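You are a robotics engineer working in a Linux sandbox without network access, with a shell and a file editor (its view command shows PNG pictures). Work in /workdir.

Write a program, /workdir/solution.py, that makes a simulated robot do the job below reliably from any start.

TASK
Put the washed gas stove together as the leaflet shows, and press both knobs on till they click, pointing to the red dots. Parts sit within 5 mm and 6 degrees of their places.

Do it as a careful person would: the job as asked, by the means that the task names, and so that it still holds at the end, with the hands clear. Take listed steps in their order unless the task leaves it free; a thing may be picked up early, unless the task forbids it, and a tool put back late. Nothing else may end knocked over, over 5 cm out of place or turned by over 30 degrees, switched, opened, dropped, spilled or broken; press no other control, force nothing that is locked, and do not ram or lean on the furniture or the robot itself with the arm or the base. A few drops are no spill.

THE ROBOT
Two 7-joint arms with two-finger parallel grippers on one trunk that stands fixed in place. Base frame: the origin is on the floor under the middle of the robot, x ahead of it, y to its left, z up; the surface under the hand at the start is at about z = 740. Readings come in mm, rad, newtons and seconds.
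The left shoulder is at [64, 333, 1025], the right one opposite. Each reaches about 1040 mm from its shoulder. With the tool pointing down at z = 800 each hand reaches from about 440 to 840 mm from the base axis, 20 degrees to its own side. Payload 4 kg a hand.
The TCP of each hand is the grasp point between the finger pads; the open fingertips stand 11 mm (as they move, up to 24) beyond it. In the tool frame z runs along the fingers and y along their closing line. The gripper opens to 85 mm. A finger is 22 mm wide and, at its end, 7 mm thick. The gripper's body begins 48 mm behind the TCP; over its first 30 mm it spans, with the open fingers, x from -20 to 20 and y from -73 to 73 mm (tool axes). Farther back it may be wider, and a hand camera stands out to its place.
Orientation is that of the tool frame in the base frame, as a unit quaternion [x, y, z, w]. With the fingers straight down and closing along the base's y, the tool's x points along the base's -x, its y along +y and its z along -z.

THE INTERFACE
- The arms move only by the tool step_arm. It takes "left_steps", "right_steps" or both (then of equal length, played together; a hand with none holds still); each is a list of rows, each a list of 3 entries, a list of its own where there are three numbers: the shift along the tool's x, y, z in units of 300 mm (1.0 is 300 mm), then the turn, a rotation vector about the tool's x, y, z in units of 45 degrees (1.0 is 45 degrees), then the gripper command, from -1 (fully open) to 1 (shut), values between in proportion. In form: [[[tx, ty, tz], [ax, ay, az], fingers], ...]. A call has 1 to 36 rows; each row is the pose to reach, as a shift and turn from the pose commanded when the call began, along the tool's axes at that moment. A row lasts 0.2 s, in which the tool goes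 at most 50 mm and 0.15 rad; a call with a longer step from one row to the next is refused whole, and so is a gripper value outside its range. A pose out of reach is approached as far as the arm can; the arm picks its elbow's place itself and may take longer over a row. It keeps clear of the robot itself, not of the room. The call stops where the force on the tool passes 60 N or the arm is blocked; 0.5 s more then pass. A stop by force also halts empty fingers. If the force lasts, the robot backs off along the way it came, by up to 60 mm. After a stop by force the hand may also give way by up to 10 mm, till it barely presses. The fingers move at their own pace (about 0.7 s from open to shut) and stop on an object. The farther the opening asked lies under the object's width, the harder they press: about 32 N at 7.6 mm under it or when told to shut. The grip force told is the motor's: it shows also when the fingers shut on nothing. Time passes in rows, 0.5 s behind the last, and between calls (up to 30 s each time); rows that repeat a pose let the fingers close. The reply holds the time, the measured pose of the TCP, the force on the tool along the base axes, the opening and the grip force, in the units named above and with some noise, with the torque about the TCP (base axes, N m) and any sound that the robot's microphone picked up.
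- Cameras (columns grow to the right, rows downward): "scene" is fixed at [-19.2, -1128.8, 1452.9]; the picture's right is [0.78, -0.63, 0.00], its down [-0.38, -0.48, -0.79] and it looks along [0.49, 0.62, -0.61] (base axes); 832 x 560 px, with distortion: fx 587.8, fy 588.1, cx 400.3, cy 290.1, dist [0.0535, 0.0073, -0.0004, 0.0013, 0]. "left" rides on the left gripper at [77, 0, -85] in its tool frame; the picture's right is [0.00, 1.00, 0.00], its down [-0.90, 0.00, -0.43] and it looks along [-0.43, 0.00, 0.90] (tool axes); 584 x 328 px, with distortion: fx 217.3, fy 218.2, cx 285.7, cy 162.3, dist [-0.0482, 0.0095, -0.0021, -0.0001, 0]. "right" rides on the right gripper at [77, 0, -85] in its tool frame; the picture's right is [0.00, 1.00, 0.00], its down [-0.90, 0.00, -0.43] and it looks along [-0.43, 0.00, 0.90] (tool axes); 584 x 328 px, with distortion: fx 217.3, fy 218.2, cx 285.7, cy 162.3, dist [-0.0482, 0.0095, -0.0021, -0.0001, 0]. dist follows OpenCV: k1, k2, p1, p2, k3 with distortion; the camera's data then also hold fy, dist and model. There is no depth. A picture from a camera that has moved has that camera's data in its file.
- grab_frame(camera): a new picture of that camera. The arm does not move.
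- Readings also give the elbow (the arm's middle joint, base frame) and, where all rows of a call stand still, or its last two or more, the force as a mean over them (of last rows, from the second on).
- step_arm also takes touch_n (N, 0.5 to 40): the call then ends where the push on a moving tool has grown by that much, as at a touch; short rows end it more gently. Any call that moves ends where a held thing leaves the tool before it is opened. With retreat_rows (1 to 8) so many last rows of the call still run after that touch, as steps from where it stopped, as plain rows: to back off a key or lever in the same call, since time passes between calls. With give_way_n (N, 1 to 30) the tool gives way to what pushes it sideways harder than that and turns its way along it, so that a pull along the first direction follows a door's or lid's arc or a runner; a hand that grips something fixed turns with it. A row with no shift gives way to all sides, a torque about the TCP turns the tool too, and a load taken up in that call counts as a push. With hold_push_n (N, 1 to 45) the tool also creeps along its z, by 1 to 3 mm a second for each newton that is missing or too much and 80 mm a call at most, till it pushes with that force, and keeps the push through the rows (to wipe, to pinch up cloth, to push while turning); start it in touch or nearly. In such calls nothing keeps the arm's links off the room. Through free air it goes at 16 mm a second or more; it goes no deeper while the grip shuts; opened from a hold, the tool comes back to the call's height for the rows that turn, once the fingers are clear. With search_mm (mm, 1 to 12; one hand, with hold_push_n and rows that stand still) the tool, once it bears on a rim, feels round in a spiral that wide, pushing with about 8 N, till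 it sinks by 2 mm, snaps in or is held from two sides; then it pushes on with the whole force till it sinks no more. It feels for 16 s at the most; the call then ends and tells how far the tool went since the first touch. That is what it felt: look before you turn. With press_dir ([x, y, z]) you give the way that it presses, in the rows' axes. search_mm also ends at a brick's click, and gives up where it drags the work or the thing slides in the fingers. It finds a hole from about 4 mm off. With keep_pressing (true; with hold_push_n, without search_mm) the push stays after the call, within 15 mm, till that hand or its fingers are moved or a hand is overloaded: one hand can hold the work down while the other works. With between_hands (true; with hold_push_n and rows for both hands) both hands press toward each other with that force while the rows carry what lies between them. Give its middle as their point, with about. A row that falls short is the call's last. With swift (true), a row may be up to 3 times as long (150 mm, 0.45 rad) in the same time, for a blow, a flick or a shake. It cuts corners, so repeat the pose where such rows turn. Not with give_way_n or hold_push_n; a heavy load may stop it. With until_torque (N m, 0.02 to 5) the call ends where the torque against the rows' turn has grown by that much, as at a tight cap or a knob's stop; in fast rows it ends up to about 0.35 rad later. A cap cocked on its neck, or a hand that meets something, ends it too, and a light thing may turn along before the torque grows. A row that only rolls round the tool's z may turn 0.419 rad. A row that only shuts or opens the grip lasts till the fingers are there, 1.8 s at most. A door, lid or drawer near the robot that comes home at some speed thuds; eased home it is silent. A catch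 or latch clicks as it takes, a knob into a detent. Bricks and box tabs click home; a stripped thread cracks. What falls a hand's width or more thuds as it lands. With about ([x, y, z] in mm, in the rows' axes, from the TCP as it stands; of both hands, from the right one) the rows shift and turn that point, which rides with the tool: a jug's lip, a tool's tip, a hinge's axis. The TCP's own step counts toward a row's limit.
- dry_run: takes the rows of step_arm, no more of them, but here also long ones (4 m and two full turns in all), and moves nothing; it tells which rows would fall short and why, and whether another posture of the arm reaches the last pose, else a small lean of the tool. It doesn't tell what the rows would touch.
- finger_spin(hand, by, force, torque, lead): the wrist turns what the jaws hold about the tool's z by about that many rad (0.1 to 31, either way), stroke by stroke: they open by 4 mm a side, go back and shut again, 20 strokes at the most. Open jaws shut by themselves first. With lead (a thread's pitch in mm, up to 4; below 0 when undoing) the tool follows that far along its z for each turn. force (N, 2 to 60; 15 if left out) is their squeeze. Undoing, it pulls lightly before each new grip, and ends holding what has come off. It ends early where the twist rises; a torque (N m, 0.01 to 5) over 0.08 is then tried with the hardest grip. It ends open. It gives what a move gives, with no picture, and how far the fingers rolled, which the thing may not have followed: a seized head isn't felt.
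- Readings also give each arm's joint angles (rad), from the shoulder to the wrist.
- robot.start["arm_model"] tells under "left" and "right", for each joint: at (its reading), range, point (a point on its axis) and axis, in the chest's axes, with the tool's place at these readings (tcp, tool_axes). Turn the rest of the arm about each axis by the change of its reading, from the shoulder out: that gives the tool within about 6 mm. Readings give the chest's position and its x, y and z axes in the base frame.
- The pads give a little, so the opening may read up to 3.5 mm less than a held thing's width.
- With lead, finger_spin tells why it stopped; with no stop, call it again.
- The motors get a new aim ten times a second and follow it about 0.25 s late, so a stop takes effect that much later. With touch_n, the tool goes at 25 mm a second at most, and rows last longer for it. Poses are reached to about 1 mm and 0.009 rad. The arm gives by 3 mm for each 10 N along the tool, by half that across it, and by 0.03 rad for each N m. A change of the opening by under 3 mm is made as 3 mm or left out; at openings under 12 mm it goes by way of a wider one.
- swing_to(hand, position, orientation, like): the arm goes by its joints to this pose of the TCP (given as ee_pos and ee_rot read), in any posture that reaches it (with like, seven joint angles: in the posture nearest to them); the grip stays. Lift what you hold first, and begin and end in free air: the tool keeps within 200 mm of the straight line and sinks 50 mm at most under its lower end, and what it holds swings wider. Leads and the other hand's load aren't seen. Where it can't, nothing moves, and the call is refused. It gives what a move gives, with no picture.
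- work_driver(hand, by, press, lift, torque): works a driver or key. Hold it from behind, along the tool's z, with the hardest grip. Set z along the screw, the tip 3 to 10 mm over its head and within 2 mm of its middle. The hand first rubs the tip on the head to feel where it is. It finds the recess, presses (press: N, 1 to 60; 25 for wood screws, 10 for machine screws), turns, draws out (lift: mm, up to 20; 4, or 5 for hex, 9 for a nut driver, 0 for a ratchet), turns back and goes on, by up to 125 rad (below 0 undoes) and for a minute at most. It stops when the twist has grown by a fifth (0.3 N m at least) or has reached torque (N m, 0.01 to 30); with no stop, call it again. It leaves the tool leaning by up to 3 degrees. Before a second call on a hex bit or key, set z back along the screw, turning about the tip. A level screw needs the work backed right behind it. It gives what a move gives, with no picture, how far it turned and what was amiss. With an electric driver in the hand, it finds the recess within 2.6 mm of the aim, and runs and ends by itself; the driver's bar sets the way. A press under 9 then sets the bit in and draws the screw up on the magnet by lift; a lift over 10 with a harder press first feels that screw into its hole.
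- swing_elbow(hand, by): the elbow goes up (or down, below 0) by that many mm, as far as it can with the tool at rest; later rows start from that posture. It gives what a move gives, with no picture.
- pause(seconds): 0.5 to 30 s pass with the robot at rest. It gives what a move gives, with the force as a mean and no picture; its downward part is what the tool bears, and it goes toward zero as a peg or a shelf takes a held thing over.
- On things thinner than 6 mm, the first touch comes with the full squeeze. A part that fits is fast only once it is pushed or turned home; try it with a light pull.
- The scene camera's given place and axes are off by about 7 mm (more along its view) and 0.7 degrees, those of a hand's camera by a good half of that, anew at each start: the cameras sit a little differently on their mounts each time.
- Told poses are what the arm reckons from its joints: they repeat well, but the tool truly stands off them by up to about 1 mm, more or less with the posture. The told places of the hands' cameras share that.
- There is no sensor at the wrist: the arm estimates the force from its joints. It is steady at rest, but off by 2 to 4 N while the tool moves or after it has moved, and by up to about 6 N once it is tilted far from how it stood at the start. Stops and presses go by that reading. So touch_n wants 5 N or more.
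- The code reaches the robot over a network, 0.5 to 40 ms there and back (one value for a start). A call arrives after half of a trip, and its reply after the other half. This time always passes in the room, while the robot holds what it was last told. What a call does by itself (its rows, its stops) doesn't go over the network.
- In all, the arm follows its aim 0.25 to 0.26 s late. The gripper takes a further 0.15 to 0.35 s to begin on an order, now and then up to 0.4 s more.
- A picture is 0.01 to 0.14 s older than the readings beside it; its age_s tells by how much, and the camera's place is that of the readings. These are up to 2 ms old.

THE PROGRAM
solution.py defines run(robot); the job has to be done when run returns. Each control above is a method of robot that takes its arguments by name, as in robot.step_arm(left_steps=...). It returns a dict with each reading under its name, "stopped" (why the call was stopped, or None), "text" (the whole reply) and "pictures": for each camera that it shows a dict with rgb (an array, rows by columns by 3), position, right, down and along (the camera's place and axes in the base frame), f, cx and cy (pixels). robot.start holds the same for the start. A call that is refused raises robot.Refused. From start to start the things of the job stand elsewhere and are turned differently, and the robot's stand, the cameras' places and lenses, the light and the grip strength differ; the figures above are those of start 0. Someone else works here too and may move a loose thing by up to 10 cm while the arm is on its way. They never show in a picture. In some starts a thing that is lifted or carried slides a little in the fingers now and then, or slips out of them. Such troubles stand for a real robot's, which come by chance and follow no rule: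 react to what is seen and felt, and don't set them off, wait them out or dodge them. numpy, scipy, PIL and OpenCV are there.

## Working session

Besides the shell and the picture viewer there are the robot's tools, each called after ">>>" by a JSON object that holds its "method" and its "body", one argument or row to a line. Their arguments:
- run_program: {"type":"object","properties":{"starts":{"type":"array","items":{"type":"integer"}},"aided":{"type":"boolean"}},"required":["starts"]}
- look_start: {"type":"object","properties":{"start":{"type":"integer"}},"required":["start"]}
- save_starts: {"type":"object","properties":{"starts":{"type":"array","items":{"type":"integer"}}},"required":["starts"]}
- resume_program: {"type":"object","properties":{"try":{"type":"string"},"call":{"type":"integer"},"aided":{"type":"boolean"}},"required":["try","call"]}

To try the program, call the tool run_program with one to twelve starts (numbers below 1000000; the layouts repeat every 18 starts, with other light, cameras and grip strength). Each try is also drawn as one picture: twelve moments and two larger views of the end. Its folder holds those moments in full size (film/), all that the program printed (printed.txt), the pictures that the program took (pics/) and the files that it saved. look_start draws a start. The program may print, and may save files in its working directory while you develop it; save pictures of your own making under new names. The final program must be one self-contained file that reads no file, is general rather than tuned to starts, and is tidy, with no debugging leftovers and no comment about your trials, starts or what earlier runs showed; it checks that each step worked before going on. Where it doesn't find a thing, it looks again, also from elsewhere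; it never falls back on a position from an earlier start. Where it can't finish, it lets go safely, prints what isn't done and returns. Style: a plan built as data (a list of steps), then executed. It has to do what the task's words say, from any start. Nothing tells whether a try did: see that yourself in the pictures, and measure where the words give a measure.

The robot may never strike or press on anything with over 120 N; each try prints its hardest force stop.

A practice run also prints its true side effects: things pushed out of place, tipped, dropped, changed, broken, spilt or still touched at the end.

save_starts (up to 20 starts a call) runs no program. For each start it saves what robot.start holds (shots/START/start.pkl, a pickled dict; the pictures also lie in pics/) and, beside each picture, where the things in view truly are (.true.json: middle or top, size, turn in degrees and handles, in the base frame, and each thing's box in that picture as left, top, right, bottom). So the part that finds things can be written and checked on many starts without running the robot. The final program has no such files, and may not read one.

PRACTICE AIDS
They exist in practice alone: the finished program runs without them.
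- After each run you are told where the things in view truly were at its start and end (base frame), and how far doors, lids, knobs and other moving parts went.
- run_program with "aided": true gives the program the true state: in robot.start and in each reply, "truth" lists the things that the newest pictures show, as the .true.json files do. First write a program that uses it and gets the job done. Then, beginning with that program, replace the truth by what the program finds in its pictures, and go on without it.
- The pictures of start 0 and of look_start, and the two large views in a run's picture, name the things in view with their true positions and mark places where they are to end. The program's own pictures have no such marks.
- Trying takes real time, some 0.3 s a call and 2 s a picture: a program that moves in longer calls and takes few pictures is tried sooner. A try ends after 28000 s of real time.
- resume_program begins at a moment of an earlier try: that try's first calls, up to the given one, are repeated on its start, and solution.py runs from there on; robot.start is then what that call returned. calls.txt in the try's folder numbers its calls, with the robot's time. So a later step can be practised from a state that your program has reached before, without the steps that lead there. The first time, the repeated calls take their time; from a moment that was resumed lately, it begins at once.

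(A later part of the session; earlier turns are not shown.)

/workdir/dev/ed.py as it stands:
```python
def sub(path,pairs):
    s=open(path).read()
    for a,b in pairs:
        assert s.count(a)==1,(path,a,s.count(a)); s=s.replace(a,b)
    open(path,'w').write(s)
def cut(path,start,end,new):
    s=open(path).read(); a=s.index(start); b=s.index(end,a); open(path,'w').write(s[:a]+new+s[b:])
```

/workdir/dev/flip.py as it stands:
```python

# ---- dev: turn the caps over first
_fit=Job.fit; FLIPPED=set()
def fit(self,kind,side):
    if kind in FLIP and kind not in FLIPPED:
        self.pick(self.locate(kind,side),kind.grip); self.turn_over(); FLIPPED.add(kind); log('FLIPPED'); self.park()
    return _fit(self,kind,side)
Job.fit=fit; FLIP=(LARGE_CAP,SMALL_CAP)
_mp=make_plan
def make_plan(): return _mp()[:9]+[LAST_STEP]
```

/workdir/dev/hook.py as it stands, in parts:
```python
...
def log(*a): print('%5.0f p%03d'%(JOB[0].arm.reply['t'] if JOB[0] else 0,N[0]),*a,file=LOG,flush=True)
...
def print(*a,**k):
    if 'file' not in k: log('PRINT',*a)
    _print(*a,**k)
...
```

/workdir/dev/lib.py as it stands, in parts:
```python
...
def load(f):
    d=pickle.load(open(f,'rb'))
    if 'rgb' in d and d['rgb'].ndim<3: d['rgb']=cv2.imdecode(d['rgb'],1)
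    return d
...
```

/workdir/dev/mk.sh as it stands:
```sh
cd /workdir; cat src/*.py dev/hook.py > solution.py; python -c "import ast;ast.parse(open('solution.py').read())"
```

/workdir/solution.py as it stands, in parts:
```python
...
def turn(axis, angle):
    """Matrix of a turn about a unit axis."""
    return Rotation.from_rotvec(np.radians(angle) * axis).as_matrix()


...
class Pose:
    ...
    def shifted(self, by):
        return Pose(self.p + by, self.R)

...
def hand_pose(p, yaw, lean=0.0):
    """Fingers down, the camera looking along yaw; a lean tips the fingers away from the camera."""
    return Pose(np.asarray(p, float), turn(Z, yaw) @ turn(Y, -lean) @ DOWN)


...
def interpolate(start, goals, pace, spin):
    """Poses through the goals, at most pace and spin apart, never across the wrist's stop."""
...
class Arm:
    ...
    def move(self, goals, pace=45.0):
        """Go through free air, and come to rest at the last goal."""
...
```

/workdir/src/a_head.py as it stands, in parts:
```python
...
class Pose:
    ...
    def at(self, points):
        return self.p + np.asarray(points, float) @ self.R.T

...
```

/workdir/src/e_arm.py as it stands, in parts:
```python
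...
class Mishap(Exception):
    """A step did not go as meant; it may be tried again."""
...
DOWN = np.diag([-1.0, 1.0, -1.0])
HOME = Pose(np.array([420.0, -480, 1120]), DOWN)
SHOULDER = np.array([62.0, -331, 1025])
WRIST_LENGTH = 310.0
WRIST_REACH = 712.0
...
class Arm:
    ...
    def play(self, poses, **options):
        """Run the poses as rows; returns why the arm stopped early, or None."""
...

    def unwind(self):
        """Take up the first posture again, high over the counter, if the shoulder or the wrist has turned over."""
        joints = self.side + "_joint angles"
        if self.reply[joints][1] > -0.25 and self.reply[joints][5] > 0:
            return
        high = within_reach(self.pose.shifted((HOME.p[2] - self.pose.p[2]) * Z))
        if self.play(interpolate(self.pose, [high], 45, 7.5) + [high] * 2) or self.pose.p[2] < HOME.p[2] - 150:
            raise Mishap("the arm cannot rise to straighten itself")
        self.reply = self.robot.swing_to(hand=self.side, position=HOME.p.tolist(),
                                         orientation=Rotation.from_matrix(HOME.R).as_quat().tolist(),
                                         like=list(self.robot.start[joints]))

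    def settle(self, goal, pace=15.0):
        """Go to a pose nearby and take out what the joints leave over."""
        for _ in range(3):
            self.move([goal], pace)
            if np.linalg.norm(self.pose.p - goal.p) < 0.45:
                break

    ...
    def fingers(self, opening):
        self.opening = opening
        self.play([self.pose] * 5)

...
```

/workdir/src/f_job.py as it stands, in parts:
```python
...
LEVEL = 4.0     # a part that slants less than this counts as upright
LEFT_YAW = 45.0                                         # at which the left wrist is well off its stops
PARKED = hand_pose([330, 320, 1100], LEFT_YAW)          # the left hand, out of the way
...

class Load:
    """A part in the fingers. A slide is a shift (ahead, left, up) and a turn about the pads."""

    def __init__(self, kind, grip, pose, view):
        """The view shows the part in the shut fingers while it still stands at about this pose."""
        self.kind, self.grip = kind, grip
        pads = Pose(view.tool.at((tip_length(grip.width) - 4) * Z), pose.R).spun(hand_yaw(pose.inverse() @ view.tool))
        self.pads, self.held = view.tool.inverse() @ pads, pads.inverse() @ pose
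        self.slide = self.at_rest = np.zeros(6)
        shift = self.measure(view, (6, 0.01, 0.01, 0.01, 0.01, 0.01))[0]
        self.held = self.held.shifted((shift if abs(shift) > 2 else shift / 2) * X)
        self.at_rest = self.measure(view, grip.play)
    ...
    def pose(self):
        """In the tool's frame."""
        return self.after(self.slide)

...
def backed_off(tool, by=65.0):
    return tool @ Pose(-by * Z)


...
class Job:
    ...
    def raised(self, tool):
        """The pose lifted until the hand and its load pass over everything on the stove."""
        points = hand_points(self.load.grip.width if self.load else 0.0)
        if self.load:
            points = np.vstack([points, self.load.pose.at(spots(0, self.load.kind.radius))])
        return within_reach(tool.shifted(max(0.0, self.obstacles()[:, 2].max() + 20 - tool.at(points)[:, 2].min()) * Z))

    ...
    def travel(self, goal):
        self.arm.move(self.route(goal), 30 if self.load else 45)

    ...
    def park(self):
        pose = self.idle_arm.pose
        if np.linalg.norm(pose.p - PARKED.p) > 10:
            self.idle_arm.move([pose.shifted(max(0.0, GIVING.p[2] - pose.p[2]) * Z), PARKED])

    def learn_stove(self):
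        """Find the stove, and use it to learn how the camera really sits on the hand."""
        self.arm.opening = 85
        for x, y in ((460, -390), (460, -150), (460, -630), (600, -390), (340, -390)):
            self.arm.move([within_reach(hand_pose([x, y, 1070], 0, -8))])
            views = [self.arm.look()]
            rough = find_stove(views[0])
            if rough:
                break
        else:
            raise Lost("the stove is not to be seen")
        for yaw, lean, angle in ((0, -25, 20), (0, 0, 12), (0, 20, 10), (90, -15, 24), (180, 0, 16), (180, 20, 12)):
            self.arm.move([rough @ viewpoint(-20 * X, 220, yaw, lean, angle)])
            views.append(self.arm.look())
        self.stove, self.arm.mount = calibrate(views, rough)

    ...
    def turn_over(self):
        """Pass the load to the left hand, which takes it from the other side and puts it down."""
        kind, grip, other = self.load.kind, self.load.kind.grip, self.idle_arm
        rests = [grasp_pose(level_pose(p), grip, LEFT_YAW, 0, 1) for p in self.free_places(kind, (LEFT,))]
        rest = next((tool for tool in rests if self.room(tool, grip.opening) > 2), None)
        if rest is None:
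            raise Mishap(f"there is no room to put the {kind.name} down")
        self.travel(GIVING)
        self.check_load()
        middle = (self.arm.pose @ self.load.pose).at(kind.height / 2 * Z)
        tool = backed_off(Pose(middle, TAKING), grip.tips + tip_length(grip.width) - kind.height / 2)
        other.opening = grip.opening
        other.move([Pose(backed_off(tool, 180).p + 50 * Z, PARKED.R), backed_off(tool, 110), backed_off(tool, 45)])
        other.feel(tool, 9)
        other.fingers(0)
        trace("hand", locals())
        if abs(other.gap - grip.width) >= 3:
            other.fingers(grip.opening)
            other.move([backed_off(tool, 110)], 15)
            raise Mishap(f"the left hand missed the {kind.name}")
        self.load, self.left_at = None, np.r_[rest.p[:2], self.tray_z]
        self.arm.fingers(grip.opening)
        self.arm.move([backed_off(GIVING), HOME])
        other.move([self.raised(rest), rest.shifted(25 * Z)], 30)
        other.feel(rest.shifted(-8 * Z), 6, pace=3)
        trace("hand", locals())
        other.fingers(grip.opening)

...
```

>>> {"method": "run_program", "body": {
  "starts": [117],
  "aided": true
}}

```text
start 117: the program crashed; ended at 25 s after 15 calls; force stops 0; side effects: none; picture: runs/040_start117/film.png
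truly, at the start (base frame, mm): gas stove middle [400.0, -450.0, 784.0], turned -90.0 degrees; drip tray middle [388.0, -784.0, 750.0], turned -52.0 degrees; large burner head middle [465.0, -940.0, 757.0], turned -52.0 degrees; large brass burner cap middle [357.0, -917.0, 754.0], turned -52.0 degrees; pan support middle [570.0, -821.0, 770.0], turned -52.0 degrees; drip tray middle [354.0, -79.0, 750.0], turned -55.0 degrees; small burner head middle [473.0, 46.0, 757.0], turned -55.0 degrees; small brass burner cap middle [363.0, 56.0, 754.0], turned -55.0 degrees; pan support middle [539.0, -98.0, 770.0], turned -55.0 degrees; stove knob middle [569.0, -957.0, 756.0], turned -72.0 degrees; stove knob middle [578.0, 33.0, 756.0], turned -125.0 degrees; light blue tray middle [463.0, -38.0, 745.0], turned -100.0 degrees; green tea towel middle [640.0, 219.0, 760.0], its own corners [[711.0, 229.0, 741.0], [598.0, 242.0, 741.0], [620.0, 144.0, 755.0], [695.0, 129.0, 743.0]], 17% lying open; red dishcloth middle [479.0, 238.0, 757.0], its own corners [[489.0, 246.0, 741.0], [453.0, 208.0, 741.0], [463.0, 306.0, 755.0], [538.0, 278.0, 741.0]], 21% lying open; leaflet middle [674.0, -449.0, 873.0], turned -88.0 degrees; blue glass cloth middle [331.0, 227.0, 760.0], its own corners [[372.0, 165.0, 753.0], [301.0, 203.0, 741.0], [293.0, 268.0, 741.0], [387.0, 240.0, 757.0]], 21% lying open
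truly, at the end (base frame, mm): gas stove middle [400.0, -450.0, 784.0], turned -90.0 degrees; drip tray middle [388.0, -784.0, 750.0], turned -52.0 degrees; large burner head middle [465.0, -940.0, 757.0], turned -52.0 degrees; large brass burner cap middle [357.0, -917.0, 754.0], turned -52.0 degrees; pan support middle [570.0, -821.0, 770.0], turned -52.0 degrees; drip tray middle [354.0, -79.0, 750.0], turned -55.0 degrees; small burner head middle [473.0, 46.0, 757.0], turned -55.0 degrees; small brass burner cap middle [363.0, 56.0, 754.0], turned -55.0 degrees; pan support middle [539.0, -98.0, 770.0], turned -55.0 degrees; stove knob middle [569.0, -957.0, 756.0], turned -72.0 degrees; stove knob middle [578.0, 33.0, 756.0], turned -125.0 degrees; light blue tray middle [463.0, -38.0, 745.0], turned -100.0 degrees; blue glass cloth middle [331.0, 227.0, 760.0], its own corners [[372.0, 165.0, 753.0], [301.0, 203.0, 741.0], [293.0, 268.0, 741.0], [387.0, 240.0, 757.0]], 21% lying open; red dishcloth middle [479.0, 238.0, 757.0], its own corners [[489.0, 246.0, 741.0], [453.0, 208.0, 741.0], [463.0, 306.0, 755.0], [538.0, 278.0, 741.0]], 21% lying open; green tea towel middle [640.0, 219.0, 760.0], its own corners [[711.0, 229.0, 741.0], [598.0, 242.0, 741.0], [620.0, 144.0, 755.0], [695.0, 129.0, 743.0]], 17% lying open; leaflet middle [674.0, -449.0, 873.0], turned -88.0 degrees
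Traceback (most recent call last):
  File "solution.py", line 1449, in run
    go(o,Pose(backed_off(tool,180).p+50*Z,PARKED.R),'a'); go(o,backed_off(tool,110),'b'); go(o,backed_off(tool,45),'c')
                                                          ~~^^^^^^^^^^^^^^^^^^^^^^^^^^^^
  File "solution.py", line 1444, in go
    a.move([poses[min(k+2,len(poses)-1)]]); Ys.append(int(a.reply[a.side+'_elbow'][1]))
    ~~~~~~^^^^^^^^^^^^^^^^^^^^^^^^^^^^^^^^
  File "solution.py", line 714, in move
    raise Mishap(f"the arm was stopped: {stopped}")
<run_path>.Mishap: the arm was stopped: stopped in row 3 (left hand): the arm was blocked (upper arm on something outside); the commanded pose is now the measured one
```

```bash
cd /workdir && cp dev/solution_v2.py solution.py; cat runs/040_start117/log.txt | cut -c1-200
```

```text
    0 p000 park45 [284, 327, 333] [20.0, 333.9, 1443.9] [-0.037, -0.094, -0.061, 1.773, -0.003, 1.466, 2.34]
    7 p000 r [-343] [133.1, -343.0, 1439.0] [-0.093, 0.173, 0.3, 1.829, -0.059, 1.147, -2.379]
   15 p000 give [-351, -374, -415, -457, -466] [348.0, -466.0, 1299.3] [-0.424, 0.86, -0.044, 2.126, -1.173, 1.602, -0.942]
   15 p000 a [333, 297, 276] [193.1, 276.0, 1421.0] [0.426, 0.353, -0.37, 1.475, 0.127, 1.333, 1.552]
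   15 p000   heard/stop None stopped in row 3 (left hand): the arm was blocked (upper arm on something outside); the commanded pose is now the measured one [ 392.    -8.3 1005.2]
```

```bash
cd /workdir && python - <<'E'
exec(open('dev/ed.py').read())
cut('src/f_job.py','LEFT_YAW = ','\n\n\nclass Load','''PARKED = hand_pose([330, 330, 1100], 45)        # the left hand, out of the way
PASSING = hand_pose([0, 0, 0], 135).R           # both hands, before they lean over to face each other
GIVING, TAKING = Pose(np.array([400.0, -260, 990]), turn(X, 90) @ PASSING), turn(X, -90) @ PASSING''')
sub('src/f_job.py',[('grip, LEFT_YAW, 0, 1)','grip, 90, 0, 1)'),('Pose(backed_off(tool, 180).p + 50 * Z, PARKED.R)','Pose(backed_off(tool, 180).p + 50 * Z, PASSING)')])
E
sh dev/mk.sh && cat >> solution.py <<'E'

def run(robot):
    job=Job(robot); JOB[0]=job; o=job.idle_arm; arm=job.arm
    def go(a,goal,what):
        poses=interpolate(a.pose,[goal],45,7.5); Ys=[]
        try:
          for k in range(0,len(poses),3):
            a.move([poses[min(k+2,len(poses)-1)]]); Ys.append(int(a.reply[a.side+'_elbow'][1]))
        except Mishap as e: log(e)
        log(what,Ys,a.reply[a.side+'_elbow'],a.reply[a.side+'_joint angles'])
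    go(o,PARKED,'park45')
    go(arm,hand_pose([400,-450,1000],20),'r'); go(arm,GIVING,'give')
    tool=Pose(GIVING.p+30*Y,TAKING)
    go(o,Pose(backed_off(tool,180).p+50*Z,PASSING),'a'); go(o,backed_off(tool,110),'b'); go(o,backed_off(tool,45),'c')
    go(arm,backed_off(GIVING),'back'); go(arm,HOME,'home')
    go(o,hand_pose([380,-30,900],90),'over'); go(o,hand_pose([380,-30,830],90),'down'); go(o,hand_pose([380,-30,990],90),'up'); go(o,PARKED,'park45')
E
```

```text
(no output)
```

>>> {"method": "run_program", "body": {
  "starts": [117],
  "aided": true
}}

```text
start 117: the program ran to its end; ended at 67 s after 39 calls; force stops 0; side effects: none; picture: runs/041_start117/film.png
truly, at the start (base frame, mm): gas stove middle [400.0, -450.0, 784.0], turned -90.0 degrees; drip tray middle [388.0, -784.0, 750.0], turned -52.0 degrees; large burner head middle [465.0, -940.0, 757.0], turned -52.0 degrees; large brass burner cap middle [357.0, -917.0, 754.0], turned -52.0 degrees; pan support middle [570.0, -821.0, 770.0], turned -52.0 degrees; drip tray middle [354.0, -79.0, 750.0], turned -55.0 degrees; small burner head middle [473.0, 46.0, 757.0], turned -55.0 degrees; small brass burner cap middle [363.0, 56.0, 754.0], turned -55.0 degrees; pan support middle [539.0, -98.0, 770.0], turned -55.0 degrees; stove knob middle [569.0, -957.0, 756.0], turned -72.0 degrees; stove knob middle [578.0, 33.0, 756.0], turned -125.0 degrees; light blue tray middle [463.0, -38.0, 745.0], turned -100.0 degrees; green tea towel middle [640.0, 219.0, 760.0], its own corners [[711.0, 229.0, 741.0], [598.0, 242.0, 741.0], [620.0, 144.0, 755.0], [695.0, 129.0, 743.0]], 17% lying open; red dishcloth middle [479.0, 238.0, 757.0], its own corners [[489.0, 246.0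, 741.0], [453.0, 208.0, 741.0], [463.0, 306.0, 755.0], [538.0, 278.0, 741.0]], 21% lying open; leaflet middle [674.0, -449.0, 873.0], turned -88.0 degrees; blue glass cloth middle [331.0, 227.0, 760.0], its own corners [[372.0, 165.0, 753.0], [301.0, 203.0, 741.0], [293.0, 268.0, 741.0], [387.0, 240.0, 757.0]], 21% lying open
truly, at the end (base frame, mm): gas stove middle [400.0, -450.0, 784.0], turned -90.0 degrees; drip tray middle [388.0, -784.0, 750.0], turned -52.0 degrees; large burner head middle [465.0, -940.0, 757.0], turned -52.0 degrees; large brass burner cap middle [357.0, -917.0, 754.0], turned -52.0 degrees; pan support middle [570.0, -821.0, 770.0], turned -52.0 degrees; drip tray middle [354.0, -79.0, 750.0], turned -55.0 degrees; small burner head middle [473.0, 46.0, 757.0], turned -55.0 degrees; small brass burner cap middle [363.0, 56.0, 754.0], turned -55.0 degrees; pan support middle [539.0, -98.0, 770.0], turned -55.0 degrees; stove knob middle [569.0, -957.0, 756.0], turned -72.0 degrees; stove knob middle [578.0, 33.0, 756.0], turned -125.0 degrees; blue glass cloth middle [331.0, 227.0, 760.0], its own corners [[372.0, 165.0, 753.0], [301.0, 203.0, 741.0], [293.0, 268.0, 741.0], [387.0, 240.0, 757.0]], 21% lying open; red dishcloth middle [479.0, 238.0, 757.0], its own corners [[489.0, 246.0, 741.0], [453.0, 208.0, 741.0], [463.0, 306.0, 755.0], [538.0, 278.0, 741.0]], 21% lying open; leaflet middle [674.0, -449.0, 873.0], turned -88.0 degrees
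```

```bash
cd /workdir && cp dev/solution_v2.py solution.py; cat runs/041_start117/log.txt | cut -c1-200
```

```text
    0 p000 park45 [287, 329, 332] [19.0, 332.9, 1443.9] [-0.058, -0.098, -0.052, 1.773, -0.002, 1.468, 2.367]
    7 p000 r [-342] [133.1, -342.0, 1439.0] [-0.087, 0.173, 0.3, 1.831, -0.052, 1.145, -2.393]
   20 p000 give [-336, -341, -391, -539, -656, -713, -722] [166.2, -722.9, 1132.8] [1.798, -1.325, 2.002, 1.991, -0.358, 1.066, -0.218]
   20 p000 a [335, 320, 282, 219, 198] [211.0, 198.0, 1395.0] [0.744, 0.499, -0.164, 1.223, 0.08, 1.424, -0.11]
   20 p000   heard/stop None stopped in row 5 (left hand): the arm was blocked; the commanded pose is now the measured one [ 396.7 -114.8 1002.8]
   20 p000 the arm was stopped: stopped in row 5 (left hand): the arm was blocked; the commanded pose is now the measured one
   20 p000 b [264, 332] [363.0, 432.0, 1298.1] [-0.295, 0.878, -1.23, 2.011, -0.939, 0.136, 1.234]
   20 p000   heard/stop None stopped in row 2 (left hand): the arm was blocked; the commanded pose is now the measured one [ 394.8 -124.1  999. ]
   20 p000 the arm was stopped: stopped in row 2 (left hand): the arm was blocked; the commanded pose is now the measured one
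   20 p000 c [] [391.9, 444.0, 1257.1] [-0.302, 1.002, -1.309, 2.023, -0.925, 0.045, 1.295]
   36 p000 back [-730] [135.9, -730.1, 1134.0] [1.723, -1.323, 2.021, 1.854, -0.3, 1.269, -0.265]
   50 p000 home [-695, -608, -458, -356, -314, -328, -352, -366] [128.0, -366.0, 1437.9] [-0.41, 0.183, -0.021, 1.415, 0.007, 1.545, -2.749]
   50 p000 over [341, 281, 230, 200] [249.0, 200.1, 1377.8] [0.627, 0.581, -0.332, 1.595, 0.208, 1.004, 0.55]
   50 p000 down [174] [272.9, 174.1, 1352.8] [0.654, 0.682, -0.295, 1.676, 0.257, 0.826, 0.506]
   50 p000 up [213, 224] [221.1, 224.1, 1399.2] [0.613, 0.482, -0.36, 1.445, 0.173, 1.243, 0.581]
   50 p000 park45 [303, 334, 342] [17.9, 342.1, 1442.8] [0.148, -0.106, 0.129, 1.782, 0.019, 1.464, 2.332]
```

```bash
cd /workdir && cat > dev/ik.py <<'E'
exec(open('/workdir/dev/lib.py').read())
S=load('/workdir/shots/100/start.pkl')
def fk(side,q):
    m=S['arm_model'][side]; T=Pose(np.array(S['chest position'],float)); pts=[]
    for a,p,ax,v in zip(m['at'],m['point'],m['axis'],q):
        p=np.array(p); ax=np.array(ax)/np.linalg.norm(ax); pts.append(T.at(p)); R=turn(ax,np.degrees(v-a)); T=T@Pose(p-R@p,R)
    return T@Pose(np.array(m['tcp']),np.array(m['tool_axes']).T),pts
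def ik(side,goal,q0):
    def f(q):
        T=fk(side,q)[0]; return np.r_[T.p-goal.p,300*Rotation.from_matrix(T.R.T@goal.R).as_rotvec(),30*q[2]]
    r=least_squares(f,q0); return r.x,r.cost
if __name__=='__main__':
  for side,q0s,goal,frm in (('right',[[-0.6,0.86,0,2.1,-1.2,1.6,x] for x in (-1,1)],GIVING,[-0.1,0.17,0.3,1.83,-0.05,1.15,-2.39]),('left',[[0.5,0.86,0,2.1,s*1.2,1.6,x] for s in (1,-1) for x in (-1,1)],Pose(GIVING.p+90*Y,TAKING),[-0.058,-0.098,-0.052,1.773,0,1.468,2.367])):
    for q0 in q0s:
        q,c=ik(side,goal,q0); print(side,q,'%.2f'%c,'elbow',fk(side,q)[1][3])
        P=[fk(side,x) for x in np.linspace(frm,q,7)]; print('   tcp',[p[0].p.round().astype(int).tolist() for p in P],'elbow y',[int(p[1][3][1]) for p in P])
E
python dev/ik.py
```

```text
right [-0.62  0.89  0.    1.97 -0.97  1.74  0.55] 0.00 elbow [ 322.75 -522.83 1291.17]
   tcp [[396, -455, 1001], [370, -409, 961], [351, -361, 939], [344, -316, 935], [350, -280, 945], [370, -260, 966], [400, -260, 990]] elbow y [-342, -357, -380, -409, -444, -482, -522]
right [-0.62  0.89  0.    1.97 -0.97  1.74  0.55] 0.00 elbow [ 322.75 -522.83 1291.17]
   tcp [[396, -455, 1001], [370, -409, 961], [351, -361, 939], [344, -316, 935], [350, -280, 945], [370, -260, 966], [400, -260, 990]] elbow y [-342, -357, -380, -409, -444, -482, -522]
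left [ 0.51  0.87 -0.    2.05  1.07 -1.46 -0.98] 0.00 elbow [ 343.14  178.58 1296.97]
   tcp [[331, 330, 1101], [474, 342, 1055], [596, 292, 1025], [664, 175, 1000], [648, 24, 977], [546, -107, 969], [400, -170, 990]] elbow y [332, 334, 323, 300, 266, 225, 178]
left [ 0.51  0.87 -0.    2.05  1.07  4.82 -0.98] 0.00 elbow [ 343.14  178.58 1296.97]
   tcp [[331, 330, 1101], [175, 369, 1130], [130, 377, 1276], [217, 292, 1412], [355, 116, 1417], [434, -75, 1255], [400, -170, 990]] elbow y [332, 334, 323, 300, 266, 225, 178]
left [ 0.51  0.87 -0.    2.05 -2.07  1.46 -4.12] 0.00 elbow [ 343.06  178.27 1296.87]
   tcp [[331, 330, 1101], [317, 204, 1063], [300, 91, 1059], [297, -4, 1070], [317, -80, 1074], [356, -136, 1050], [400, -170, 990]] elbow y [332, 334, 323, 299, 266, 224, 178]
left [ 0.51  0.87  0.    2.05 -2.07  1.46  2.16] 0.00 elbow [ 343.06  178.27 1296.87]
   tcp [[331, 330, 1101], [318, 204, 1063], [300, 91, 1059], [297, -4, 1070], [317, -80, 1074], [355, -136, 1050], [400, -170, 990]] elbow y [332, 334, 323, 299, 266, 224, 178]
```

```bash
cd /workdir && python - <<'E'
exec(open('dev/ed.py').read())
cut('src/f_job.py','PARKED = hand_pose','\n\n\nclass Load','''PARKED = hand_pose([330, 330, 1100], 45)        # the left hand, out of the way

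# To pass a part on, the hands face each other with their fingers crossed and their elbows up, clear of the side wall.
GIVING = Pose(np.array([400.0, -260, 1010]), turn(X, 90) @ turn(Z, 135) @ DOWN)
TAKING = turn(X, 180) @ GIVING.R
GIVING_POSTURE = (-0.6, 0.85, 0, 2.0, -1.0, 1.7, 0.55)
TAKING_POSTURE = (0.5, 0.85, 0, 2.0, -2.1, 1.5, 2.15)''')
cut('src/e_arm.py','    def unwind(self):','    def settle(self','''    def swing(self, goal, posture=USUAL_POSTURE):
        """Go to a pose by the joints, and end in about this posture."""
        self.reply = self.robot.swing_to(hand=self.side, position=goal.p.tolist(), like=list(posture),
                                         orientation=Rotation.from_matrix(goal.R).as_quat().tolist())
        if self.reply["stopped"]:
            raise Mishap(f"the arm was stopped: {self.reply['stopped']}")

    def rise(self, height):
        """Go up to this height, or as far as the arm can."""
        if self.pose.p[2] < height:
            high = self.pose.shifted((height - self.pose.p[2]) * Z)
            self.play(interpolate(self.pose, [high], 45, 7.5) + [high] * 2)

    def unwind(self):
        """Take up the usual posture again, high over the counter, if the shoulder or the wrist has turned over."""
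        joints = self.reply[self.side + "_joint angles"]
        if joints[1] < -0.25 or joints[5] < 0:
            self.rise(HOME.p[2])
            self.swing(HOME)

''')
sub('src/e_arm.py',[('''SHOULDER = np.array([62.0, -331, 1025])
''','''USUAL_POSTURE = (0, 0.4, 0, 1.5, 0, 1.4, 0)
SHOULDER = np.array([62.0, -331, 1025])
''')])
cut('src/f_job.py','''        pose = self.idle_arm.pose
''','''    def learn_stove''','''        if np.linalg.norm(self.idle_arm.pose.p - PARKED.p) > 10:
            self.idle_arm.rise(950)
            self.idle_arm.swing(PARKED)

''')
sub('src/f_job.py',[('''        self.travel(GIVING)
''','''        self.travel(HOME)
        self.arm.swing(GIVING, GIVING_POSTURE)
'''),
('''        other.opening = grip.opening
        other.move([Pose(backed_off(tool, 180).p + 50 * Z, PASSING), backed_off(tool, 110), backed_off(tool, 45)])
''','''        other.fingers(grip.opening)
        other.swing(backed_off(tool), TAKING_POSTURE)
'''),('other.move([backed_off(tool, 110)], 15)','other.move([backed_off(tool)], 15)'),
('''        self.arm.move([backed_off(GIVING), HOME])
        other.move([self.raised(rest), rest.shifted(25 * Z)], 30)
''','''        self.arm.move([backed_off(GIVING)], 15)
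        self.arm.swing(HOME)
        other.swing(rest.shifted(200 * Z))
        other.move([rest.shifted(25 * Z)], 30)
''')])
E
sed -n '/def turn_over/,/def confirm/p' src/f_job.py; sh dev/mk.sh && cat dev/flip.py >> solution.py
```

```text
    def turn_over(self):
        """Pass the load to the left hand, which takes it from the other side and puts it down."""
        kind, grip, other = self.load.kind, self.load.kind.grip, self.idle_arm
        rests = [grasp_pose(level_pose(p), grip, 90, 0, 1) for p in self.free_places(kind, (LEFT,))]
        rest = next((tool for tool in rests if self.room(tool, grip.opening) > 2), None)
        if rest is None:
            raise Mishap(f"there is no room to put the {kind.name} down")
        self.travel(HOME)
        self.arm.swing(GIVING, GIVING_POSTURE)
        self.check_load()
        middle = (self.arm.pose @ self.load.pose).at(kind.height / 2 * Z)
        tool = backed_off(Pose(middle, TAKING), grip.tips + tip_length(grip.width) - kind.height / 2)
        other.fingers(grip.opening)
        other.swing(backed_off(tool), TAKING_POSTURE)
        other.feel(tool, 9)
        other.fingers(0)
        trace("hand", locals())
        if abs(other.gap - grip.width) >= 3:
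            other.fingers(grip.opening)
            other.move([backed_off(tool)], 15)
            raise Mishap(f"the left hand missed the {kind.name}")
        self.load, self.left_at = None, np.r_[rest.p[:2], self.tray_z]
        self.arm.fingers(grip.opening)
        self.arm.move([backed_off(GIVING)], 15)
        self.arm.swing(HOME)
        other.swing(rest.shifted(200 * Z))
        other.move([rest.shifted(25 * Z)], 30)
        other.feel(rest.shifted(-8 * Z), 6, pace=3)
        trace("hand", locals())
        other.fingers(grip.opening)

    def confirm(self, kind, side):
```

>>> {"method": "run_program", "body": {
  "starts": [117,3],
  "aided": true
}}

```text
start 117: the program ran to its end; ended at 12 s after 6 calls; force stops 0; side effects: none; picture: runs/042_start117/film.png
truly, at the start (base frame, mm): gas stove middle [400.0, -450.0, 784.0], turned -90.0 degrees; drip tray middle [388.0, -784.0, 750.0], turned -52.0 degrees; large burner head middle [465.0, -940.0, 757.0], turned -52.0 degrees; large brass burner cap middle [357.0, -917.0, 754.0], turned -52.0 degrees; pan support middle [570.0, -821.0, 770.0], turned -52.0 degrees; drip tray middle [354.0, -79.0, 750.0], turned -55.0 degrees; small burner head middle [473.0, 46.0, 757.0], turned -55.0 degrees; small brass burner cap middle [363.0, 56.0, 754.0], turned -55.0 degrees; pan support middle [539.0, -98.0, 770.0], turned -55.0 degrees; stove knob middle [569.0, -957.0, 756.0], turned -72.0 degrees; stove knob middle [578.0, 33.0, 756.0], turned -125.0 degrees; light blue tray middle [463.0, -38.0, 745.0], turned -100.0 degrees; green tea towel middle [640.0, 219.0, 760.0], its own corners [[711.0, 229.0, 741.0], [598.0, 242.0, 741.0], [620.0, 144.0, 755.0], [695.0, 129.0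, 743.0]], 17% lying open; red dishcloth middle [479.0, 238.0, 757.0], its own corners [[489.0, 246.0, 741.0], [453.0, 208.0, 741.0], [463.0, 306.0, 755.0], [538.0, 278.0, 741.0]], 21% lying open; leaflet middle [674.0, -449.0, 873.0], turned -88.0 degrees; blue glass cloth middle [331.0, 227.0, 760.0], its own corners [[372.0, 165.0, 753.0], [301.0, 203.0, 741.0], [293.0, 268.0, 741.0], [387.0, 240.0, 757.0]], 21% lying open
truly, at the end (base frame, mm): gas stove middle [400.0, -450.0, 784.0], turned -90.0 degrees; drip tray middle [388.0, -784.0, 750.0], turned -52.0 degrees; large burner head middle [465.0, -940.0, 757.0], turned -52.0 degrees; large brass burner cap middle [357.0, -917.0, 754.0], turned -52.0 degrees; pan support middle [570.0, -821.0, 770.0], turned -52.0 degrees; drip tray middle [354.0, -79.0, 750.0], turned -55.0 degrees; small burner head middle [473.0, 46.0, 757.0], turned -55.0 degrees; small brass burner cap middle [363.0, 56.0, 754.0], turned -55.0 degrees; pan support middle [539.0, -98.0, 770.0], turned -55.0 degrees; stove knob middle [569.0, -957.0, 756.0], turned -72.0 degrees; stove knob middle [578.0, 33.0, 756.0], turned -125.0 degrees; blue glass cloth middle [331.0, 227.0, 760.0], its own corners [[372.0, 165.0, 753.0], [301.0, 203.0, 741.0], [293.0, 268.0, 741.0], [387.0, 240.0, 757.0]], 21% lying open; red dishcloth middle [479.0, 238.0, 757.0], its own corners [[489.0, 246.0, 741.0], [453.0, 208.0, 741.0], [463.0, 306.0, 755.0], [538.0, 278.0, 741.0]], 21% lying open; leaflet middle [674.0, -449.0, 873.0], turned -88.0 degrees
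take the left hand out of the way: the arm was stopped: stopped (left hand): the arm was blocked (upper arm on something outside); the commanded pose is now the measured one
take the left hand out of the way: the arm was stopped: stopped (left hand): the arm was blocked (upper arm on something outside); the commanded pose is now the measured one
take the left hand out of the way: the arm was stopped: stopped (left hand): the arm was blocked (upper arm on something outside); the commanded pose is now the measured one
take the left hand out of the way: the arm was stopped: stopped (left hand): the arm was blocked (upper arm on something outside); the commanded pose is now the measured one
take the left hand out of the way: the arm was stopped: stopped (left hand): the arm was blocked (upper arm on something outside); the commanded pose is now the measured one
take the left hand out of the way: the arm was stopped: stopped (left hand): the arm was blocked (upper arm on something outside); the commanded pose is now the measured one
Not done: take the left hand out of the way; find the stove; look over the washed parts; fit the drip tray on the left; fit the drip tray on the right; fit the large burner head on the left; fit the small burner head on the right; fit the large burner cap on the left; fit the small burner cap on the right

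start 3: the program ran to its end; ended at 346 s after 214 calls; force stops 0; side effects: none; picture: runs/042_start3/film.png
truly, at the start (base frame, mm): gas stove middle [400.0, -351.0, 784.0], turned -90.0 degrees; drip tray middle [327.0, -698.0, 750.0], turned -49.0 degrees; large burner head middle [411.0, -850.0, 757.0], turned -49.0 degrees; large brass burner cap middle [302.0, -832.0, 754.0], turned -49.0 degrees; pan support middle [510.0, -727.0, 770.0], turned -49.0 degrees; drip tray middle [351.0, 6.0, 750.0], turned -43.0 degrees; small burner head middle [441.0, 154.0, 757.0], turned -43.0 degrees; small brass burner cap middle [331.0, 141.0, 754.0], turned -43.0 degrees; pan support middle [535.0, 27.0, 770.0], turned -43.0 degrees; stove knob middle [515.0, -863.0, 756.0], turned -69.0 degrees; stove knob middle [546.0, 163.0, 756.0], turned -113.0 degrees; blue tray middle [422.0, -765.0, 745.0], turned -94.0 degrees; light blue tray middle [449.0, 70.0, 745.0], turned -88.0 degrees; leaflet middle [698.0, -349.0, 873.0], turned -89.0 degrees
truly, at the end (base frame, mm): gas stove middle [400.0, -351.0, 784.0], turned -90.0 degrees; drip tray middle [425.0, -466.0, 821.0], turned -48.0 degrees; large burner head middle [424.0, -216.0, 830.0], turned -49.0 degrees; large brass burner cap middle [328.0, -698.0, 754.0], turned -51.0 degrees; pan support middle [510.0, -727.0, 770.0], turned -49.0 degrees; drip tray middle [425.0, -216.0, 821.0], turned -42.0 degrees; small burner head middle [425.0, -466.0, 830.0], turned -43.0 degrees; small brass burner cap middle [331.0, 141.0, 754.0], turned -43.0 degrees; pan support middle [535.0, 27.0, 770.0], turned -43.0 degrees; stove knob middle [515.0, -863.0, 756.0], turned -69.0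 degrees; stove knob middle [546.0, 163.0, 756.0], turned -113.0 degrees; blue glass cloth middle [331.0, 327.0, 760.0], its own corners [[372.0, 265.0, 753.0], [301.0, 303.0, 741.0], [293.0, 368.0, 741.0], [387.0, 340.0, 757.0]], 21% lying open; red dishcloth middle [479.0, 338.0, 757.0], its own corners [[489.0, 346.0, 741.0], [453.0, 308.0, 741.0], [463.0, 406.0, 755.0], [538.0, 378.0, 741.0]], 21% lying open; leaflet middle [698.0, -349.0, 873.0], turned -89.0 degrees; blue tray middle [422.0, -766.0, 745.0], turned -94.0 degrees
fit the large burner cap on the left: the large burner cap is no longer where it was
fit the large burner cap on the left: it found no way there; nothing moved
fit the large burner cap on the left: it found no way there; nothing moved
fit the large burner cap on the left: it found no way there; nothing moved
fit the large burner cap on the left: it found no way there; nothing moved
fit the large burner cap on the left: it found no way there; nothing moved
Not done: fit the large burner cap on the left; fit the small burner cap on the right
```

```bash
cd /workdir && cp dev/solution_v2.py solution.py; for s in 117 3; do echo == $s; sed -n '/large burner cap (arr/,$p' runs/042_start$s/log.txt | grep -vE " aim | down | over |grasp " | sed 's/burner //g; s/array//g' | cut -c1-250 | head -$([ $s = 117 ] && echo 30 || echo 8); done
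```

```text
== 117
== 3
  189 p039 PRINT fit the large cap on the left: the large cap is no longer where it was
  195 p041  size large cap 0.94 [ 352.  -826.5  744.3] slant 2.4 true-est [ 0.3 -0.2 -0.3] tilt 0
  201 p042  holes 0.403
  209 p042 PRINT fit the large cap on the left: it found no way there; nothing moved
  226 p045  size large cap 0.87 [ 328.1 -697.1  742.7] slant 4.3 true-est [-0.4 -0.5  1.4] tilt 0
  232 p046  holes 0.439
  239 p046 PRINT fit the large cap on the left: it found no way there; nothing moved
  257 p049  size large cap 0.91 [ 328.3 -698.1  742. ] slant 4.0 true-est [-0.6 -0.8  2. ] tilt 0
```

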